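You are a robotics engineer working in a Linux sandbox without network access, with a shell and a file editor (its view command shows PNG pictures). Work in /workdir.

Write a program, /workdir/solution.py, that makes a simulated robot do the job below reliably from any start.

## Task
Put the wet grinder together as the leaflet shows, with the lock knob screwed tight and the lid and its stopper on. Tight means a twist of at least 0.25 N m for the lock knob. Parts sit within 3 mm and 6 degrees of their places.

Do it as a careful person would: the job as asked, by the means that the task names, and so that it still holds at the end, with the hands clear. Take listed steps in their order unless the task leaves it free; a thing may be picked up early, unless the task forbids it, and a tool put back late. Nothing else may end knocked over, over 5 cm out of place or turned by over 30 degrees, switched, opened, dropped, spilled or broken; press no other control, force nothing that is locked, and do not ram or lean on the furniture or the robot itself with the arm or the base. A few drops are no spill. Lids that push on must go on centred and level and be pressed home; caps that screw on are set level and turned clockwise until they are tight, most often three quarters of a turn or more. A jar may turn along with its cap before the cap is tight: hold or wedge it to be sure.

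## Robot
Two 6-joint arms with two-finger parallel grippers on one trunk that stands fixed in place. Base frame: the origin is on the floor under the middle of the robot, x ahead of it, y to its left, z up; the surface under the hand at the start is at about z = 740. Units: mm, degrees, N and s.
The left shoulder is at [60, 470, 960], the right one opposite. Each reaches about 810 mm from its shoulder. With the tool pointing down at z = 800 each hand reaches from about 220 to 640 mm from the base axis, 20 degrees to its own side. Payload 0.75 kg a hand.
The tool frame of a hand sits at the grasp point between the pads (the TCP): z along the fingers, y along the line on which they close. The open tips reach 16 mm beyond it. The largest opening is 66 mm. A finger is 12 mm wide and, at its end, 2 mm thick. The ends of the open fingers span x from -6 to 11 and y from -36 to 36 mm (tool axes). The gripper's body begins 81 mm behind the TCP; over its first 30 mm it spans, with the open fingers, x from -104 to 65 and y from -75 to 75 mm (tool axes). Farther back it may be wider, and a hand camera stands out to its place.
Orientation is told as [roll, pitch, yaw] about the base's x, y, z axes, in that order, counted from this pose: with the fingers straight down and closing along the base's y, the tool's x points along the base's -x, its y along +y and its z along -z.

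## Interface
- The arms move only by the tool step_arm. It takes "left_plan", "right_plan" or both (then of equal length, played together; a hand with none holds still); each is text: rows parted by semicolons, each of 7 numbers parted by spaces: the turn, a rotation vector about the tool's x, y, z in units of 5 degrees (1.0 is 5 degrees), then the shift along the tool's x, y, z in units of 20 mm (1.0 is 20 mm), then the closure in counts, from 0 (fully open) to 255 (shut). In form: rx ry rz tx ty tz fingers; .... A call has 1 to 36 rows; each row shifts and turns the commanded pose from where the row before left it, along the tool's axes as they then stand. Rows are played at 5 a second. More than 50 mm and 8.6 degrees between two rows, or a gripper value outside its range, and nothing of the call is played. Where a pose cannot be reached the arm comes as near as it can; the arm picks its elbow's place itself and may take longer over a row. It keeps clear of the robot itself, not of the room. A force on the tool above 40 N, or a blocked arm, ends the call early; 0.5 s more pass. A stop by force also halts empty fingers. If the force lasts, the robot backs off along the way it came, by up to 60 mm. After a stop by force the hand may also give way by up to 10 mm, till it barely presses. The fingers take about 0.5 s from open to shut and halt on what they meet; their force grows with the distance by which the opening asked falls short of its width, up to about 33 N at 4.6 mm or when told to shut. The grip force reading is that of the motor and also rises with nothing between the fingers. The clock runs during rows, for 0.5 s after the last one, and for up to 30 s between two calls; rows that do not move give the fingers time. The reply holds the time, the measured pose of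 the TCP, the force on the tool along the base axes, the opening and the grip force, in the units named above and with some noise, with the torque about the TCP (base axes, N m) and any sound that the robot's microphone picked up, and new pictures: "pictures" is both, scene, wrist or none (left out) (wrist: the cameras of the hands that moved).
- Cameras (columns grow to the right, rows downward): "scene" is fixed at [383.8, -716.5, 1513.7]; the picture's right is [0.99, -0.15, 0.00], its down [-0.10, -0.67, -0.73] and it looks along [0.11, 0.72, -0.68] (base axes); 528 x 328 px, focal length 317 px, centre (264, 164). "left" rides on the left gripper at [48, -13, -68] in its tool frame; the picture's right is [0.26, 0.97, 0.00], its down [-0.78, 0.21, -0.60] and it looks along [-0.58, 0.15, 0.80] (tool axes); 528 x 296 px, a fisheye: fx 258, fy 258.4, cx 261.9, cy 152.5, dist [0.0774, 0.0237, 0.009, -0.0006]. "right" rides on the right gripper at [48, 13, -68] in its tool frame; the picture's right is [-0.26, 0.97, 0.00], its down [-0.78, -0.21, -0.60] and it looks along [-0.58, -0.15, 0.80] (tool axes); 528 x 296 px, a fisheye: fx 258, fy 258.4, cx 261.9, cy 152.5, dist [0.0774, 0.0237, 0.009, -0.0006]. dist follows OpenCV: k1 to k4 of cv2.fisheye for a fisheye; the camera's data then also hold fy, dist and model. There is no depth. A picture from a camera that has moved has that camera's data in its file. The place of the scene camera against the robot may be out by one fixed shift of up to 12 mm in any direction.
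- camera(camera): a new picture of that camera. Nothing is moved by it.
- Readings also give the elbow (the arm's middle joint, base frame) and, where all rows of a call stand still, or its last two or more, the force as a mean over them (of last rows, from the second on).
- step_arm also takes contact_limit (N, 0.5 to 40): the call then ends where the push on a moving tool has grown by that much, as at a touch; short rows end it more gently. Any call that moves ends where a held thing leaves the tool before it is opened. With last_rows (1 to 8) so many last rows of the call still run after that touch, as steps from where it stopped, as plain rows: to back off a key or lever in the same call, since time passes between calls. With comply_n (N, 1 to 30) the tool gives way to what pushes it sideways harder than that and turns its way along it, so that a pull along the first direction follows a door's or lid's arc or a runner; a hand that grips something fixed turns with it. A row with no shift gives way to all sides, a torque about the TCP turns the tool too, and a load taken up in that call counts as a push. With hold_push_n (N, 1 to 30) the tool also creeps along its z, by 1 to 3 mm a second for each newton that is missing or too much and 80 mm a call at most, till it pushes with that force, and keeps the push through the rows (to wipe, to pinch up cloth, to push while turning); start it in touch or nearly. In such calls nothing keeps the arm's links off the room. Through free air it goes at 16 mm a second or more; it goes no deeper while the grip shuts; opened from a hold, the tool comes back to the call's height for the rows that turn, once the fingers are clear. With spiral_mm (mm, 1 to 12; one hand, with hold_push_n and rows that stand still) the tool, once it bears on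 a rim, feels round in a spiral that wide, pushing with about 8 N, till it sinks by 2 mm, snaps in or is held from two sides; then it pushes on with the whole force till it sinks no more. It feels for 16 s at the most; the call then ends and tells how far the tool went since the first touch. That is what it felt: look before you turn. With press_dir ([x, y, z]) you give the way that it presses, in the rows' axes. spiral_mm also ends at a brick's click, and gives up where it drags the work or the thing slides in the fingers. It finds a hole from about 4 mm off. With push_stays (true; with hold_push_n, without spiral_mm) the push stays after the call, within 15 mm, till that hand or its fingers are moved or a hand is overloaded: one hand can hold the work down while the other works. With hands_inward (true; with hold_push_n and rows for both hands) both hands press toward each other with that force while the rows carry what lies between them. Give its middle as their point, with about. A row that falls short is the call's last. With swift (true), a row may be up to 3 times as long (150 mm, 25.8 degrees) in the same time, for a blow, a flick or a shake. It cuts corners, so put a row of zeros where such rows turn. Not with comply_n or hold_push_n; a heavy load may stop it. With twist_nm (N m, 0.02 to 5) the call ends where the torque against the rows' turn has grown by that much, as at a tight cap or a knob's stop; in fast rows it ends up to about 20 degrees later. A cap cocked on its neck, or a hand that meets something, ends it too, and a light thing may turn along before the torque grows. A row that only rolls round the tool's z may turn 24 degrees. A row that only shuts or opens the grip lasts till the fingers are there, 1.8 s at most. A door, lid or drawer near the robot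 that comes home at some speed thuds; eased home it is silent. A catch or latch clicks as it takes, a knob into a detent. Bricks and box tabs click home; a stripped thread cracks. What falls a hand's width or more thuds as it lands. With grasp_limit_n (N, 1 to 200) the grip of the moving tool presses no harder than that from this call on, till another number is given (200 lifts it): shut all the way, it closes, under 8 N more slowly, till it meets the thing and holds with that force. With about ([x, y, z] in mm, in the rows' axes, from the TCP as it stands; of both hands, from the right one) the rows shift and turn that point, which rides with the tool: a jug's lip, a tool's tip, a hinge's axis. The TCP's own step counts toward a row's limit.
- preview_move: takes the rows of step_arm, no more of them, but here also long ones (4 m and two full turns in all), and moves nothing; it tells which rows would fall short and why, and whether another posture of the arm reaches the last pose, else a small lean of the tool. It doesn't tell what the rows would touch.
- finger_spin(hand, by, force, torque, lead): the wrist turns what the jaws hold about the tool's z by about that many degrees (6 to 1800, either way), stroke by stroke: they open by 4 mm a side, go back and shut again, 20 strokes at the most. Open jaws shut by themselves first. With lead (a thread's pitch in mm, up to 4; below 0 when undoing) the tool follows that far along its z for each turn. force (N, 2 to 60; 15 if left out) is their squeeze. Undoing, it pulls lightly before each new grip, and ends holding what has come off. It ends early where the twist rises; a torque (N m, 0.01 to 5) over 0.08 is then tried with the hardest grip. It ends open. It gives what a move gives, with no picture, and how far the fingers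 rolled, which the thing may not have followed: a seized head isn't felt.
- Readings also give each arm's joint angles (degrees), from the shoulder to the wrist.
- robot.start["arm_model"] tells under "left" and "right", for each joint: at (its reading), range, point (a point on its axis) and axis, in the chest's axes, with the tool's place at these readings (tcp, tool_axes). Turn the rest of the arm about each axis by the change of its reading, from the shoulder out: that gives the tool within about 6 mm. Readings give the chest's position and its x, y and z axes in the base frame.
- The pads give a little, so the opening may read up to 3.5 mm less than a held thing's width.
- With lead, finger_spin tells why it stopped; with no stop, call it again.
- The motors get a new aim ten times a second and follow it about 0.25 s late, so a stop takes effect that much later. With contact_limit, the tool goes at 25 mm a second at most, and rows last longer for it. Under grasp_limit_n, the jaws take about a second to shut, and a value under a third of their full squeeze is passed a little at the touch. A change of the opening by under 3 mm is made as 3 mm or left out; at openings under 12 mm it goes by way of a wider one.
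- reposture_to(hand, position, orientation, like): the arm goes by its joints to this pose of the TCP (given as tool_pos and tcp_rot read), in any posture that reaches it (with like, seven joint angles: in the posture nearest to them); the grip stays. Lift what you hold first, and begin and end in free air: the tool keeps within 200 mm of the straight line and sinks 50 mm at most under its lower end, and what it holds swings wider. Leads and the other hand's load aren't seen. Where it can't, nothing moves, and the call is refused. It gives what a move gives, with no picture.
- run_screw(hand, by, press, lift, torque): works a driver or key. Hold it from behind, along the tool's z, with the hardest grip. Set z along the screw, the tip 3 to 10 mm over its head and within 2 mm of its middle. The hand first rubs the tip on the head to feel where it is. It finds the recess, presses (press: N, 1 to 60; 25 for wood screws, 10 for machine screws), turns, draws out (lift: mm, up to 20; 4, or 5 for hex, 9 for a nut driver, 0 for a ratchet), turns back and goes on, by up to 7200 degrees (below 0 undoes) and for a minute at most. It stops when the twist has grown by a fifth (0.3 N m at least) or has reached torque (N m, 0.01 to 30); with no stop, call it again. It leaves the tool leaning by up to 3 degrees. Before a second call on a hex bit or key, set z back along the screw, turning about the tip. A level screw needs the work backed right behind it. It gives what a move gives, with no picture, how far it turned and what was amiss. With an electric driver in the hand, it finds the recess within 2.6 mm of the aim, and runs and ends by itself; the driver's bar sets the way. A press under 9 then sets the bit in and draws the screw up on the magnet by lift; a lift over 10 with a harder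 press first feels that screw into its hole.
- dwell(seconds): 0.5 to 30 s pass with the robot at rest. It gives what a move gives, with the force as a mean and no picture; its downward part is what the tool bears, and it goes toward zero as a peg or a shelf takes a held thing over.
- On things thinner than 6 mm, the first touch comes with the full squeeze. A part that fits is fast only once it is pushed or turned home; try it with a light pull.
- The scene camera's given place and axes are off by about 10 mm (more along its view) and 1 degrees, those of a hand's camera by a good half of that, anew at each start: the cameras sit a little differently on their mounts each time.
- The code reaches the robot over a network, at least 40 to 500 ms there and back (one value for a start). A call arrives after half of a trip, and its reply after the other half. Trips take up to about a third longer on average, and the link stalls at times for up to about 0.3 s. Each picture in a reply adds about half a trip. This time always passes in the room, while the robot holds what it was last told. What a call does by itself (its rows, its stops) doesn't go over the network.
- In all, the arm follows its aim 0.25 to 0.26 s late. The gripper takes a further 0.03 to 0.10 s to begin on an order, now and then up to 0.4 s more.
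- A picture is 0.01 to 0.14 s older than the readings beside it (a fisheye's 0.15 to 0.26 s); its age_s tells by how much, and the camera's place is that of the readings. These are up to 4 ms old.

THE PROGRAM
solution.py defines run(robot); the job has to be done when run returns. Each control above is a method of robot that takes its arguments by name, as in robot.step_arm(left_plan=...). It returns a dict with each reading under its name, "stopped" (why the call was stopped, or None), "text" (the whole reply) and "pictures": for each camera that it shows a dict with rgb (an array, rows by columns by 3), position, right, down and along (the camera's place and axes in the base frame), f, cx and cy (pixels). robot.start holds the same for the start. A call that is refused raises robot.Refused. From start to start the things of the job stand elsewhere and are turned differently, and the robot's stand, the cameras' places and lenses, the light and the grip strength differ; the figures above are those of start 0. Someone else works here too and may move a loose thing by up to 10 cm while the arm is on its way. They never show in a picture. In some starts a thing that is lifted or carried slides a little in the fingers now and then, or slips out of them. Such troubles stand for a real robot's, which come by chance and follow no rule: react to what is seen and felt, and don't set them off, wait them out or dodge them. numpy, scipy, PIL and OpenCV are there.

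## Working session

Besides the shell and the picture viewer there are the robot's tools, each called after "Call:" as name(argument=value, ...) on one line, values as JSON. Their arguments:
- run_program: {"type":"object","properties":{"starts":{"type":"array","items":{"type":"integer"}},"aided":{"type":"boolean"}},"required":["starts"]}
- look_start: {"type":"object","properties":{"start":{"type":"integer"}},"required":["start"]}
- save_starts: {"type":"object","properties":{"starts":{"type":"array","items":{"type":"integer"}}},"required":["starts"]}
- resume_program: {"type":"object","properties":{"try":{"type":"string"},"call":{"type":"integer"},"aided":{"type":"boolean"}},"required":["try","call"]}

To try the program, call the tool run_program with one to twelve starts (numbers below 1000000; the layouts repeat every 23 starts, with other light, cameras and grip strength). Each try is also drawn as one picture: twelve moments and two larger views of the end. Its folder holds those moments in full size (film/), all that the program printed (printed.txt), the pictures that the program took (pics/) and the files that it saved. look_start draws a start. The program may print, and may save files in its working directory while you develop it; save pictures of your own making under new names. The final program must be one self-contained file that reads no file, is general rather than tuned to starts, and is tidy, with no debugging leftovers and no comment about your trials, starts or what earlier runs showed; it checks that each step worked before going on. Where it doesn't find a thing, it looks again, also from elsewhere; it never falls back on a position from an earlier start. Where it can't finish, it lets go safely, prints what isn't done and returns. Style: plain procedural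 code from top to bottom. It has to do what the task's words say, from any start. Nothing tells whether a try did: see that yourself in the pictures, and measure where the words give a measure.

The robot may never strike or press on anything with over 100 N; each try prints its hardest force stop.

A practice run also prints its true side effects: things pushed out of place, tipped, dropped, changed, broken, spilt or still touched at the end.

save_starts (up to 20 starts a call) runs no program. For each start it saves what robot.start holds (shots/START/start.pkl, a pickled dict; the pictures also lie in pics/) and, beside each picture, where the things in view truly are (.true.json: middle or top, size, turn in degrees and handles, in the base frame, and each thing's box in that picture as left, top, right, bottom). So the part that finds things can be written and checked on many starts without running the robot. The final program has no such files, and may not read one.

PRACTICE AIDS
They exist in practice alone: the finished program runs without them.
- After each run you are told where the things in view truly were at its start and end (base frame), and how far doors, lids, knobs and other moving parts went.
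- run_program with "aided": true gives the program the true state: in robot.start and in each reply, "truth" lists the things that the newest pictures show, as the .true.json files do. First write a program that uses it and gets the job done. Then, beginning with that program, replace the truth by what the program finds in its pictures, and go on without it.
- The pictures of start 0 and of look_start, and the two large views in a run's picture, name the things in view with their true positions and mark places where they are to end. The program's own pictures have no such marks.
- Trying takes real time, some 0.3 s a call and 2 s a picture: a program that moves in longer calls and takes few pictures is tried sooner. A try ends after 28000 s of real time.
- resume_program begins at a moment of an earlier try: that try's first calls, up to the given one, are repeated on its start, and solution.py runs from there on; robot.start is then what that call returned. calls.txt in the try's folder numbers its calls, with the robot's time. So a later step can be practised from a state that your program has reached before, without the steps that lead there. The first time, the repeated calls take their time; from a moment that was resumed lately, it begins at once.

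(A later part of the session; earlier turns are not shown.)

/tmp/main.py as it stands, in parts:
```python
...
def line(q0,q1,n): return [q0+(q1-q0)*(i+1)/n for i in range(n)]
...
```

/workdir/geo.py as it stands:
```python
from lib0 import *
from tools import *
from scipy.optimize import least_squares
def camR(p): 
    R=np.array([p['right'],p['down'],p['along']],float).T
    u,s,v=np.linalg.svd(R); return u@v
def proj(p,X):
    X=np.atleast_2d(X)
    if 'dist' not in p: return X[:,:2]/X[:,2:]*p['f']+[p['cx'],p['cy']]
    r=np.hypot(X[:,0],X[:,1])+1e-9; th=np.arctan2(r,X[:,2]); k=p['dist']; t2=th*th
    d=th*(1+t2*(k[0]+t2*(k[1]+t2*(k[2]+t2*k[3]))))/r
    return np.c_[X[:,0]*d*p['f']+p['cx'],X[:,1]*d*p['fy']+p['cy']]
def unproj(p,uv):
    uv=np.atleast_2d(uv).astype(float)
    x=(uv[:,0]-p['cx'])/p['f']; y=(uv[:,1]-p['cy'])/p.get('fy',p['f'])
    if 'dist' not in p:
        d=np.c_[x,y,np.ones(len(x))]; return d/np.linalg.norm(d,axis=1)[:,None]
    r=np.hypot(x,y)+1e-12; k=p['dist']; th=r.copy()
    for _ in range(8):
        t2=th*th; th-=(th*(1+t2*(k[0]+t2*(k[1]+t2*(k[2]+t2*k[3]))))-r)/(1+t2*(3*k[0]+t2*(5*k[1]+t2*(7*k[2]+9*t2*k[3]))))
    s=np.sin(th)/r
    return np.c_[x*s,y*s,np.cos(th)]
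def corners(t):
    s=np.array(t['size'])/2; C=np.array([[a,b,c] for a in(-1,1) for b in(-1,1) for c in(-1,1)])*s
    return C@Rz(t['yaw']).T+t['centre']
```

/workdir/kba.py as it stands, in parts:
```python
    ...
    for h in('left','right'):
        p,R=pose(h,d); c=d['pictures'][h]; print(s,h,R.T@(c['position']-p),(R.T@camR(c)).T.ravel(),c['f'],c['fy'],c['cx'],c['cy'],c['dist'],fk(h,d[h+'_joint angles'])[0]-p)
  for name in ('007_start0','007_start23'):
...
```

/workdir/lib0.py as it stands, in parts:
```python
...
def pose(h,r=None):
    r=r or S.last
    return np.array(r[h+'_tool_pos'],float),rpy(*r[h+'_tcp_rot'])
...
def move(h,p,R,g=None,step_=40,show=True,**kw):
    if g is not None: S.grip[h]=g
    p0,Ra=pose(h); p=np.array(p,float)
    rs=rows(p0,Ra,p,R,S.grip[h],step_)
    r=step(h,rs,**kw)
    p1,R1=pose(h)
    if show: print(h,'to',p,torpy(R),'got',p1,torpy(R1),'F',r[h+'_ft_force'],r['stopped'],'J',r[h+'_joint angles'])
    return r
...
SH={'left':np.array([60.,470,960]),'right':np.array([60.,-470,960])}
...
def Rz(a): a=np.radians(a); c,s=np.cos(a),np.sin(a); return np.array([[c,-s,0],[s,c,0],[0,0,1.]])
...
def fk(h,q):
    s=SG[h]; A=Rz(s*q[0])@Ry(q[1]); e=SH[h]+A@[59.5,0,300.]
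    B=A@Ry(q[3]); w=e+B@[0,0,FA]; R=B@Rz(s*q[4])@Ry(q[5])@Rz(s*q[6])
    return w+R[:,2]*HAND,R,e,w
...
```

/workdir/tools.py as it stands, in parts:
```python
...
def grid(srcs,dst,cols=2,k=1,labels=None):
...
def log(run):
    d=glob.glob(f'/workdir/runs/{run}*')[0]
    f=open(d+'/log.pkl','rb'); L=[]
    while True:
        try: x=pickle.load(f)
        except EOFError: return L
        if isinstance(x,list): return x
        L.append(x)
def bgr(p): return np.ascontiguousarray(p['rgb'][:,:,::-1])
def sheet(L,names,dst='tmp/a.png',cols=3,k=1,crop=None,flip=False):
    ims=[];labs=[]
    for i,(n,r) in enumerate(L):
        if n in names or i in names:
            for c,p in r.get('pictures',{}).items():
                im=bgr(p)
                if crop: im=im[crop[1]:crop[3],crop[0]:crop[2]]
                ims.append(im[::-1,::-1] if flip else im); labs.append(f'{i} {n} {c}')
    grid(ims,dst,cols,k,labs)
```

View /workdir/tmp/a.png

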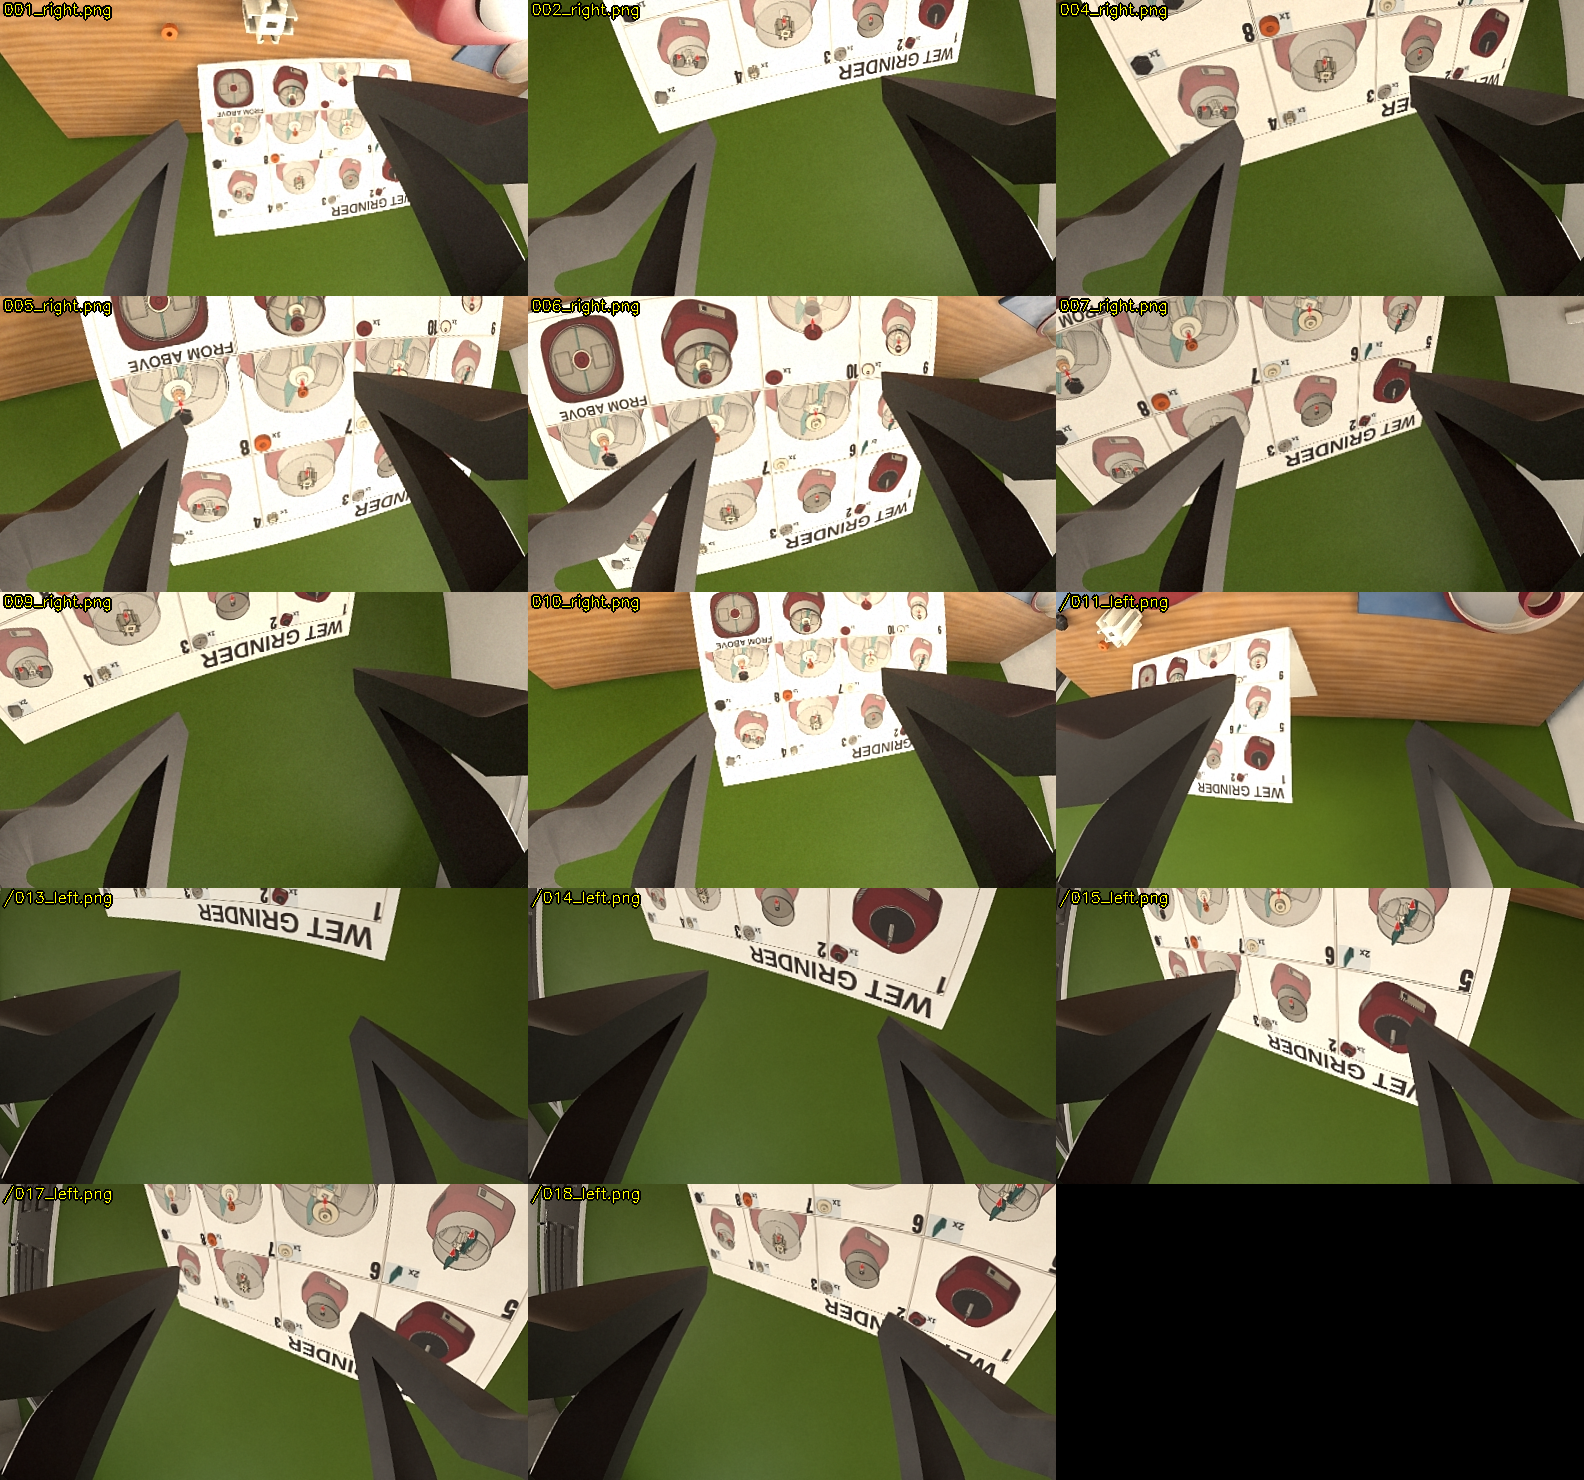

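View /workdir/tmp/b.png

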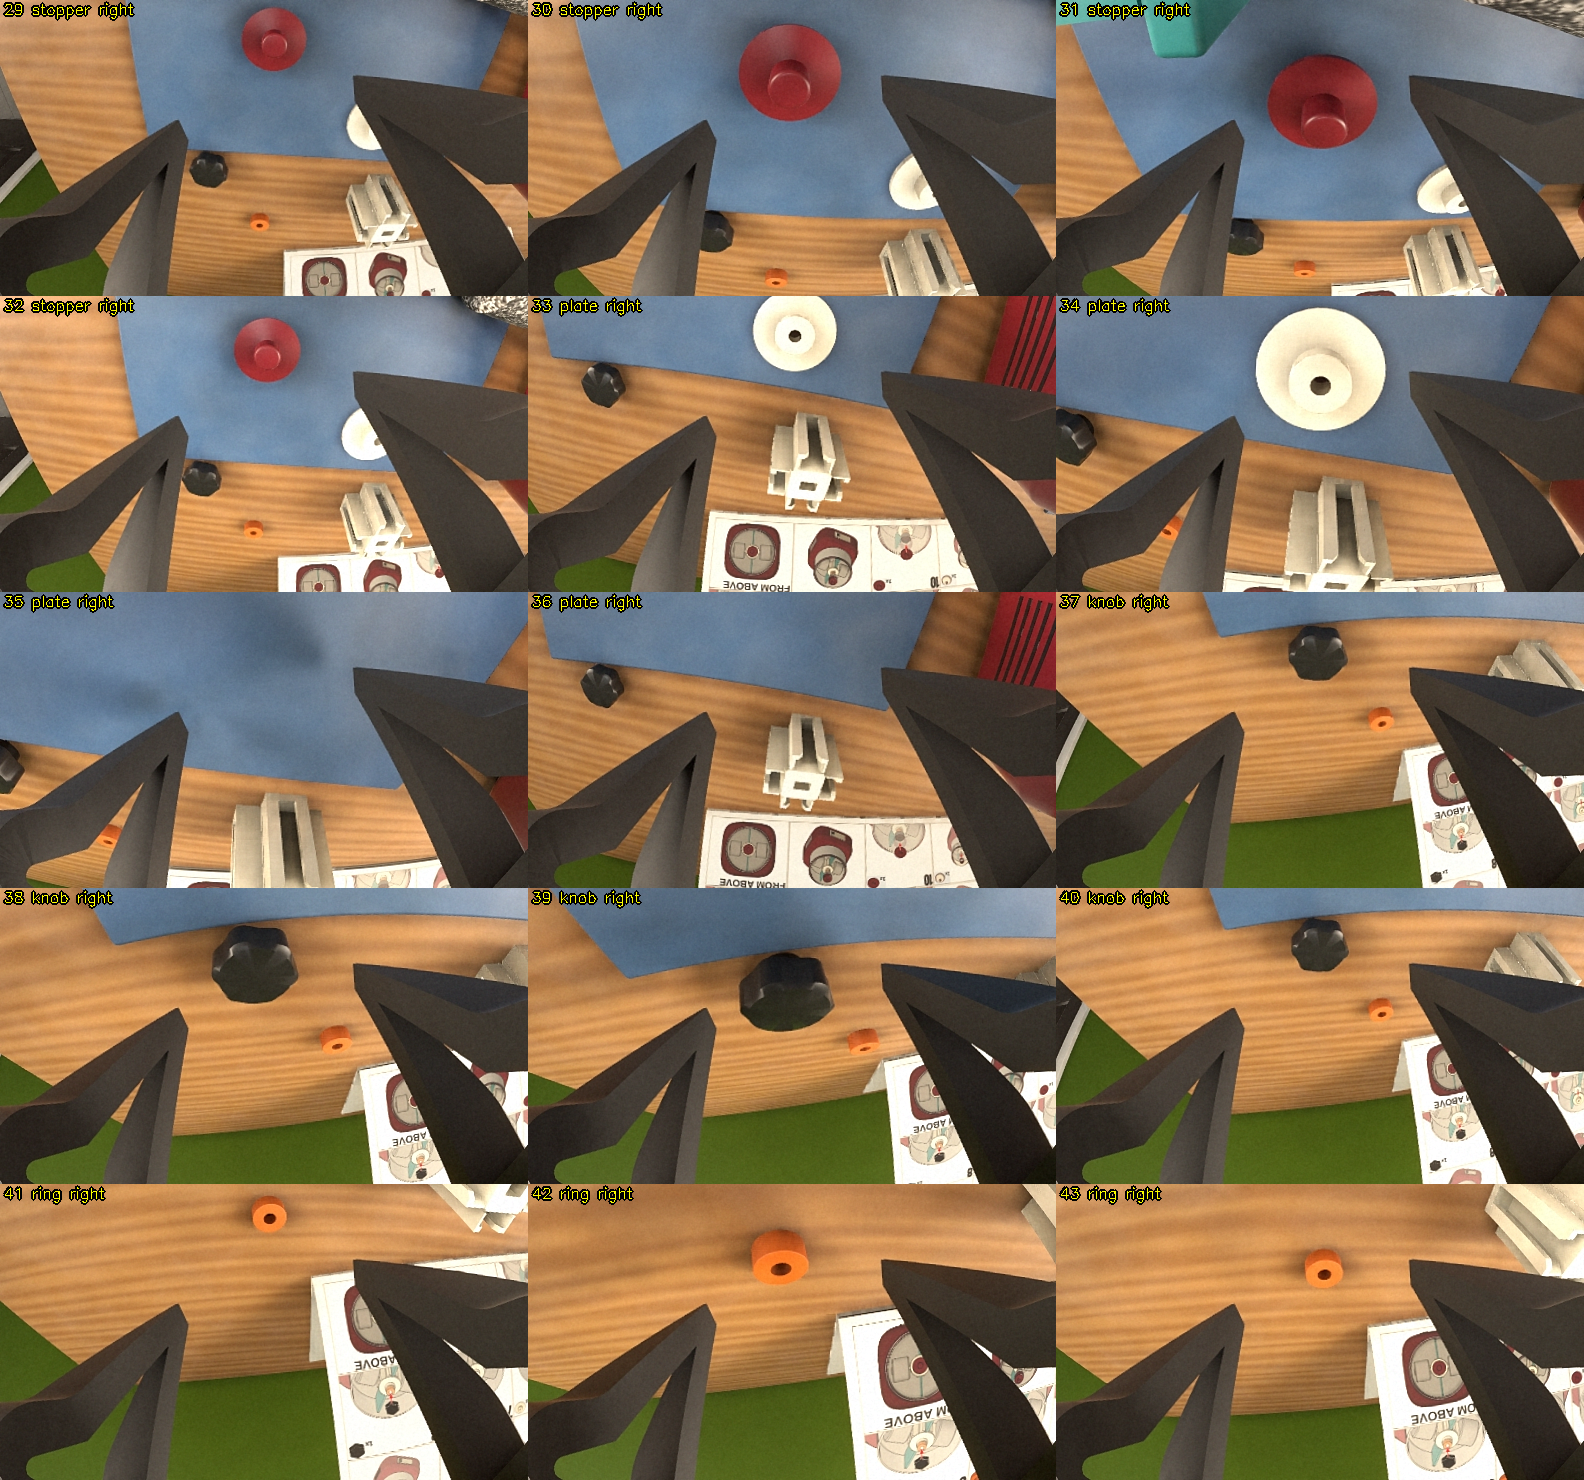

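```bash
cd /workdir; cat > cal.py <<'E'
from geo import *
IX=[0,1,3,4,5,6]
CAL={'left':dict(dq=[0,-.43,-.41,-.74,1.97,-1.54],c=[-3.07,-1.09,3.74],r=[.63,.24,-.5],b=[-.01,.67,0],t=[0,0,0]),
     'right':dict(dq=[.62,-.21,-.11,-1.52,.10,2.26],c=[-2.76,-3.93,-.89],r=[-.89,.29,-.2],b=[-.14,.29,.07],t=[0,0,1.2])}
def rv(v): return Rot.from_rotvec(np.radians(v)).as_matrix()
def truecam(h,r,K=None):
    K=K or CAL[h]; p=r['pictures'][h]; q=np.array(r[h+'_joint angles'],float); p0,Ra=fk(h,q)[:2]; q[IX]+=K['dq']; p1,Rb=fk(h,q)[:2]; D=Rb@Ra.T
    c=p1+D@(np.array(p['position'])-p0)+Rb@K['c']; R=Rb@rv(K['r'])@Ra.T@camR(p); B=rv(K['b'])
    return SH[h]+B@(c-SH[h])+K['t'],B@R
def truetool(h,r,K=None):
    K=K or CAL[h]; q=np.array(r[h+'_joint angles'],float); p0,Ra=fk(h,q)[:2]; q[IX]+=K['dq']; p1,Rb=fk(h,q)[:2]; D=Rb@Ra.T; B=rv(K['b']); p,R=pose(h,r)
    return SH[h]+B@(p1+D@(p-p0)-SH[h])+K['t'],B@D@R
def rect(p,c,R,o,u,v,w,h,k=6,gridmm=10,gamma=1):
    "plane through o; u to the right, v up; half sizes w,h (mm)"
    a,b=np.meshgrid(np.arange(-w*k,w*k+1)/k,-np.arange(-h*k,h*k+1)/k)
    X=np.array(o)+a[...,None]*np.array(u)+b[...,None]*np.array(v)
    uv=proj(p,((X-c)@R).reshape(-1,3)).reshape(*a.shape,2).astype(np.float32)
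    im=cv2.remap(bgr(p),uv[...,0],uv[...,1],cv2.INTER_CUBIC)
    if gamma!=1: im=(255*(im/255.)**gamma).astype(np.uint8)
    ov=im.copy()
    for x in range(-(w//gridmm)*gridmm,w+1,gridmm):
        cv2.line(ov,((x+w)*k,0),((x+w)*k,2*h*k),(255,0,255),1); cv2.putText(im,str(x),((x+w)*k+2,2*h*k-3),0,.35,(0,0,255),1)
    for y in range(-(h//gridmm)*gridmm,h+1,gridmm):
        cv2.line(ov,(0,(h-y)*k),(2*w*k,(h-y)*k),(255,0,255),1); cv2.putText(im,str(y),(2,(h-y)*k-2),0,.35,(0,0,255),1)
    return cv2.addWeighted(im,.65,ov,.35,0)
def view(L,i,h=None):
    r=L[i][1]; h=h or list(r['pictures'])[0]; return (r['pictures'][h],*truecam(h,r))
def side(V,o,w,h,**k):
    d=np.array(o)-V[1]; d[2]=0; d/=np.linalg.norm(d); return rect(*V,o,np.cross(d,[0,0,1]),[0,0,1],w,h,**k)
E
python3 -c "
from cal import *
L=log('006')
A=Rz(92)
ims=[rect(*view(L,i),[680,-166,802],A[:,0],A[:,1],40,40,k=7,gamma=2.5) for i in (3,4,5,2,1,8)]
grid(ims,'tmp/a.png',3,labels=[3,4,5,2,1,8])
"
```

```text
(no output)
```

View /workdir/tmp/a.png

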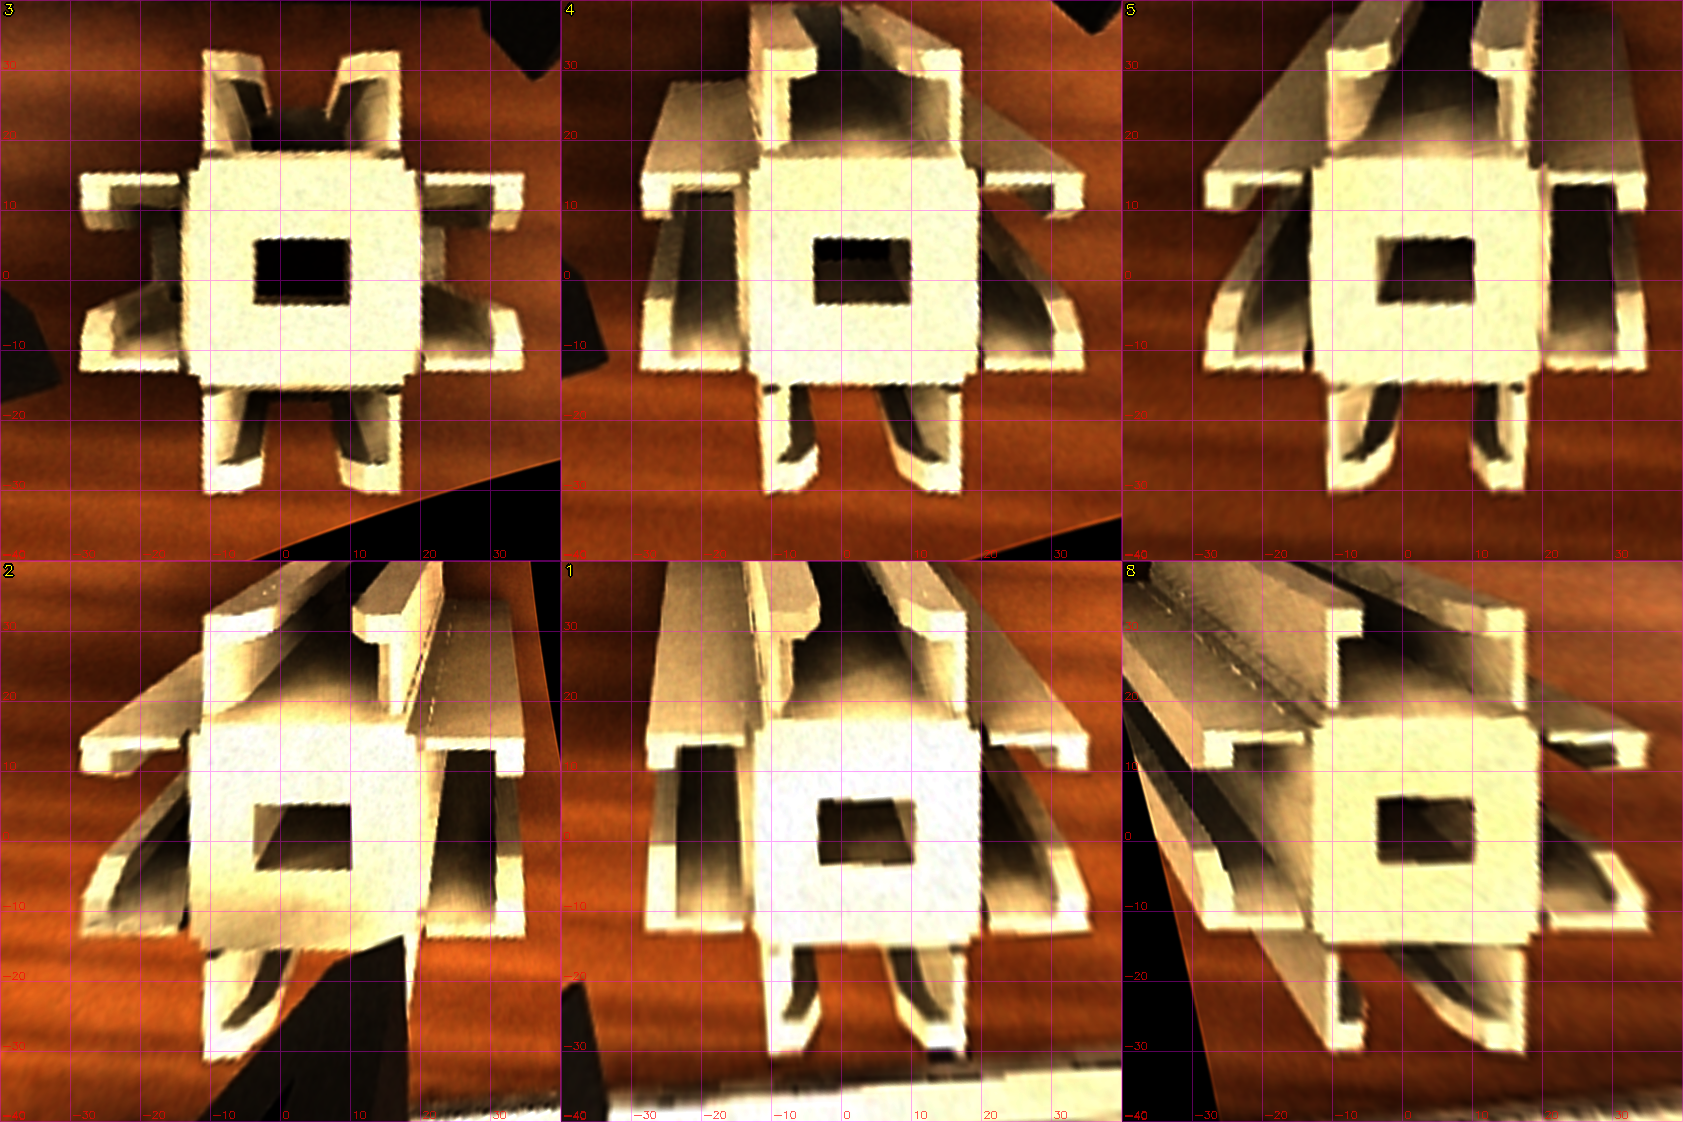

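```bash
cd /workdir; python3 -c "
from cal import *
L=log('006')
A=Rz(92); c=np.array([680,-166,740])+A@[3.2,1.4,0]
print(c)
for i in range(10): print(i,A.T@(view(L,i)[1]-c))
ims=[rect(*view(L,i),c+A@[0,31.5,31],-A[:,0],[0,0,1],40,40,k=7,gamma=1.8) for i in (7,6,1,34,33,2)]
grid(ims,'tmp/a.png',3,labels=[7,6,1,34,33,2])
for i in range(44,50): print(i,A.T@(view(L,i)[1]-c))
"
```

```text
[ 678.5 -162.9  740. ]
0 [-27.5  90.6 186.6]
1 [-22.9  79.8 145.7]
2 [ 26.8  56.  134.8]
3 [ -1.8   7.3 174.2]
4 [-20.1  49.9 170.7]
5 [ 20.2  79.3 178.6]
6 [ 15.   99.8 135.9]
7 [-35.  113.7 124.1]
8 [-75.   65.8 150. ]
9 [-39.5 114.5 211.9]
44 [339.6 266.5 335.4]
45 [313.8 247.3 301.8]
46 [324.1 261.4 254.6]
47 [349.6 204.  318.5]
48 [301.4 190.1 366.5]
49 [332.3 269.3 322.6]
```

View /workdir/tmp/a.png

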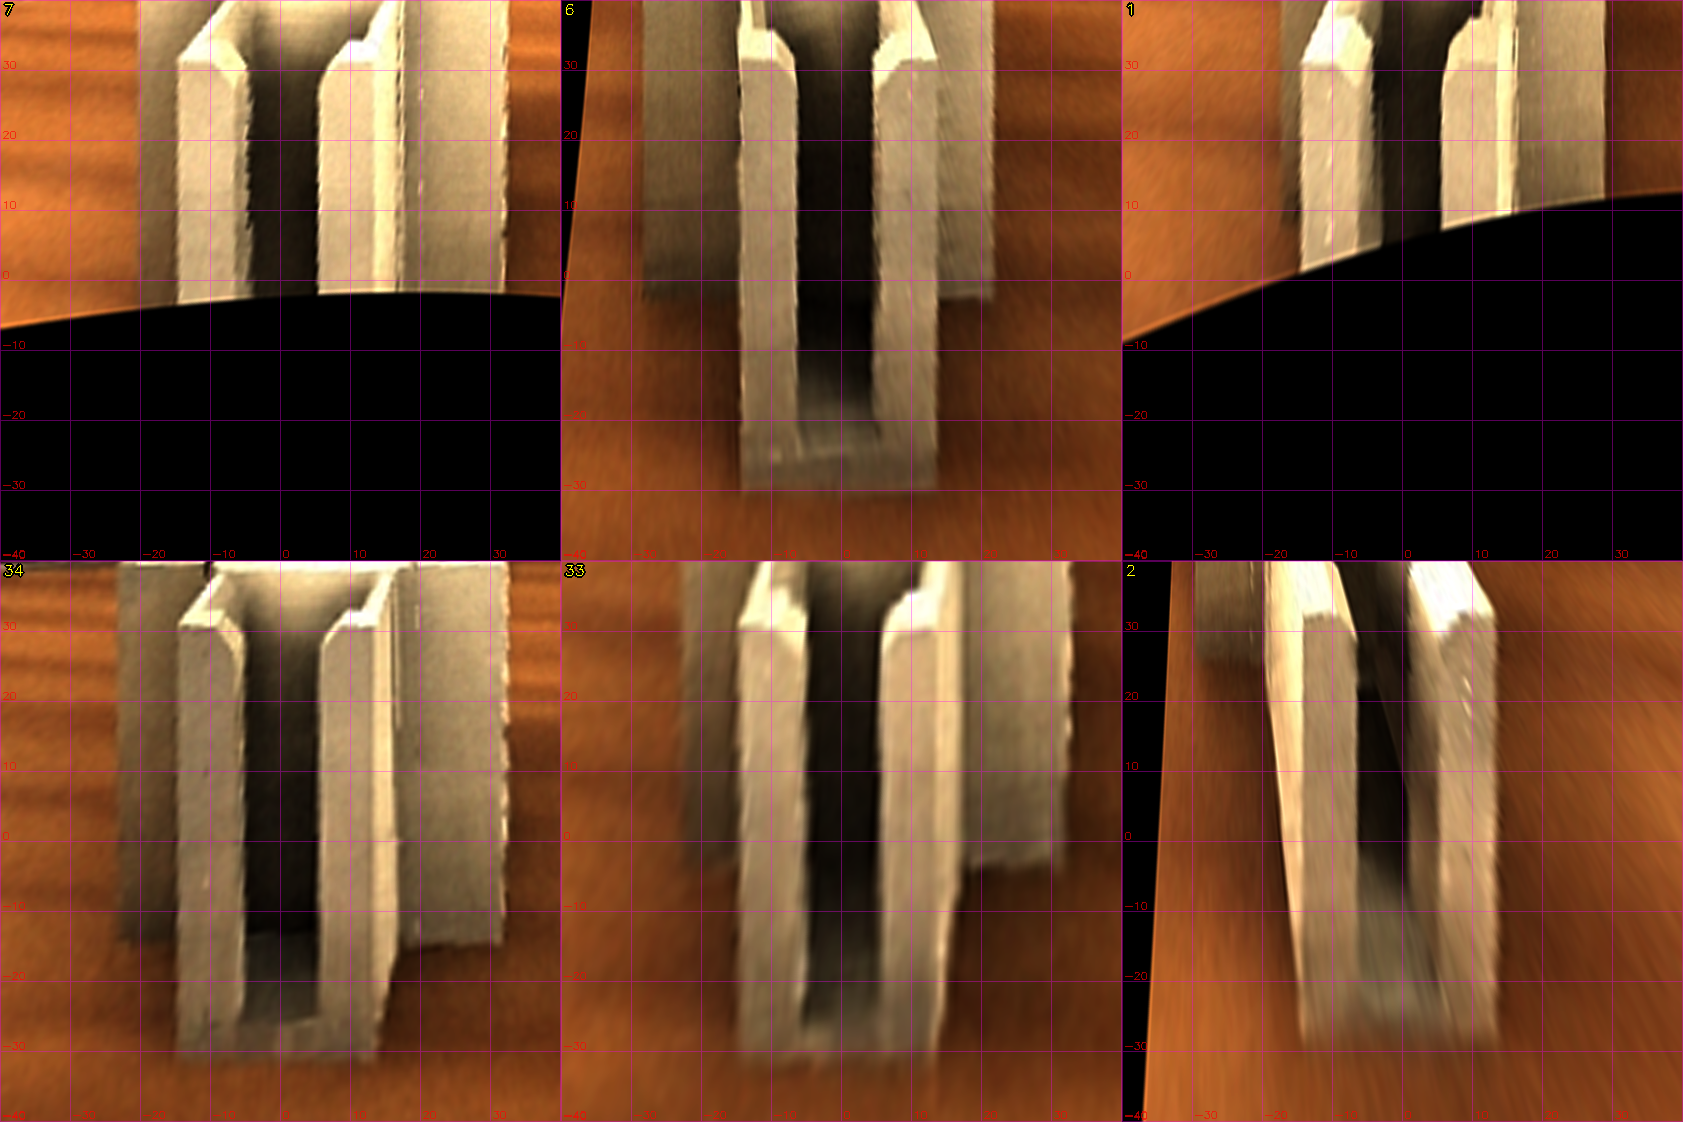

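```bash
cd /workdir; python3 -c "
from cal import *
L=log('006')
ims=[side(view(L,i),[498.5,89,945],25,75,k=7) for i in (46,45,47,44,49)]
grid(ims,'tmp/a.png',5,labels=[46,45,47,44,49])
A=Rz(-76)
for i in range(44,50): print(i,A.T@(view(L,i)[1]-[500,86,945]))
for i in range(10,29): print(i,view(L,i)[1]-[419,-137,782],view(L,i)[1]-[390,-368,785])
"
```

```text
44 [-103.   -77.1  130.4]
45 [-73.7 -63.6  96.8]
46 [-86.7 -75.3  49.6]
47 [-99.7 -13.9 113.5]
48 [-49.7 -10.3 161.5]
49 [-96.4 -81.3 117.6]
10 [-36.4  -9.3 190.6] [ -7.4 221.7 187.6]
11 [-39.6  -7.3 145.2] [-10.6 223.7 142.2]
12 [-48.7  27.1 128.7] [-19.7 258.1 125.7]
13 [-13.6 -28.7 128.9] [ 15.4 202.3 125.9]
14 [ -19.1 -113.4  126.9] [  9.9 117.6 123.9]
15 [  18.7 -116.2  131.9] [ 47.7 114.8 128.9]
16 [ 44.2 -81.3 134. ] [ 73.2 149.7 131. ]
17 [-42.7 -94.1 134.5] [-13.7 136.9 131.5]
18 [-94.4 -64.6 111.9] [-65.4 166.4 108.9]
19 [-48.9 -91.4 199.3] [-19.9 139.6 196.3]
20 [ -72.8 -229.6  185. ] [-43.8   1.4 182. ]
21 [ -72.7 -218.6  141.8] [-43.7  12.4 138.8]
22 [-129.9 -218.2  104.5] [-100.9   12.8  101.5]
23 [ -79.6 -218.1  138.4] [-50.6  12.9 135.4]
24 [ -34.  -182.   136.4] [ -5.   49.  133.4]
25 [ -28.1 -152.9  135.9] [  0.9  78.1 132.9]
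26 [ -71.9 -202.   137.6] [-42.9  29.  134.6]
27 [ -19.3 -237.9  136.7] [  9.7  -6.9 133.7]
28 [ -78.1 -230.9  182.9] [-49.1   0.1 179.9]
```

View /workdir/tmp/a.png

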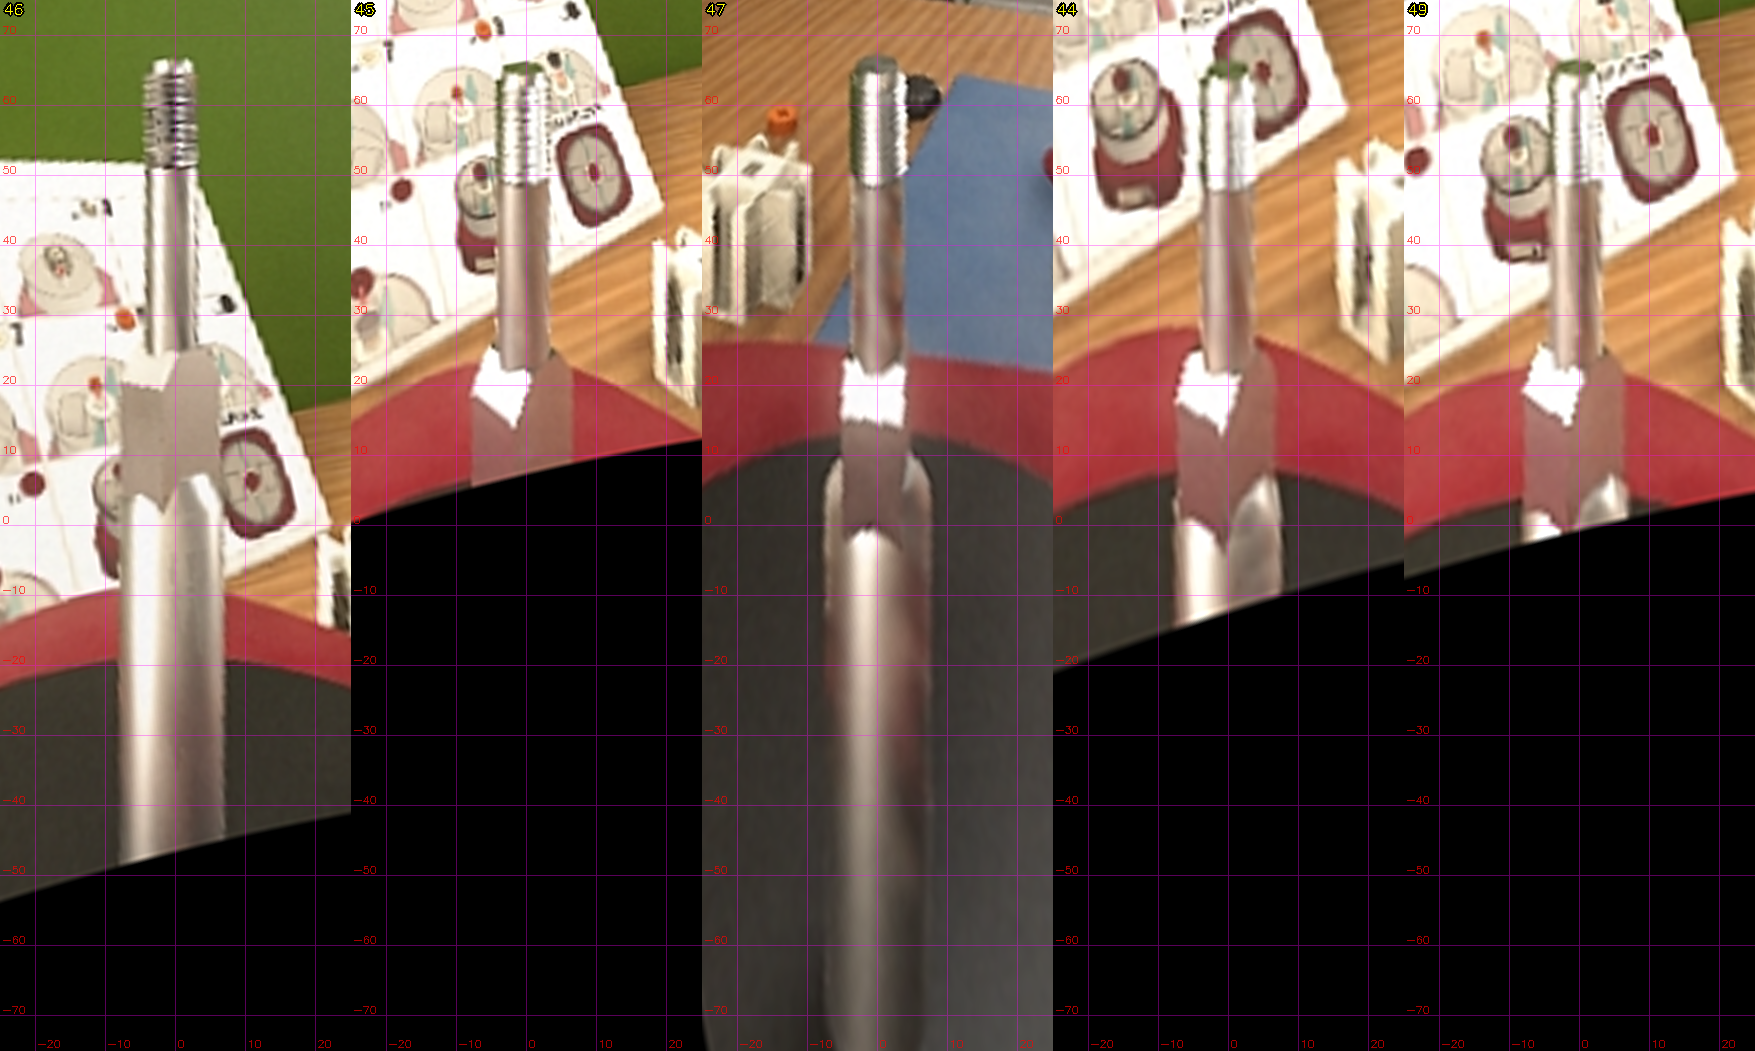

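```bash
cd /workdir; python3 -c "
from cal import *
L=log('006')
def ax(V,o,a,w,h,**k):
    a=np.array(a)/np.linalg.norm(a); d=np.array(o)-V[1]; v=np.cross(a,d); v/=np.linalg.norm(v); return rect(*V,o,a,v,w,h,**k)
a=[0,1,.105]
ims=[ax(view(L,i),[418,-135,782],a,40,40,k=7) for i in (12,13,11)]+[ax(view(L,i),[418,-240,782],a,40,40,k=7) for i in (16,18,17)]
grid(ims,'tmp/a.png',3)
ims=[rect(*view(L,i),[389,-366,785],[0,-1,0],[0,0,1],45,45,k=6) for i in (22,26,23)]+[rect(*view(L,i),[389,-366,822],[0,-1,0],[1,0,0],45,45,k=6) for i in (24,26,25)]
grid(ims,'tmp/b.png',3)
"
```

```text
(no output)
```

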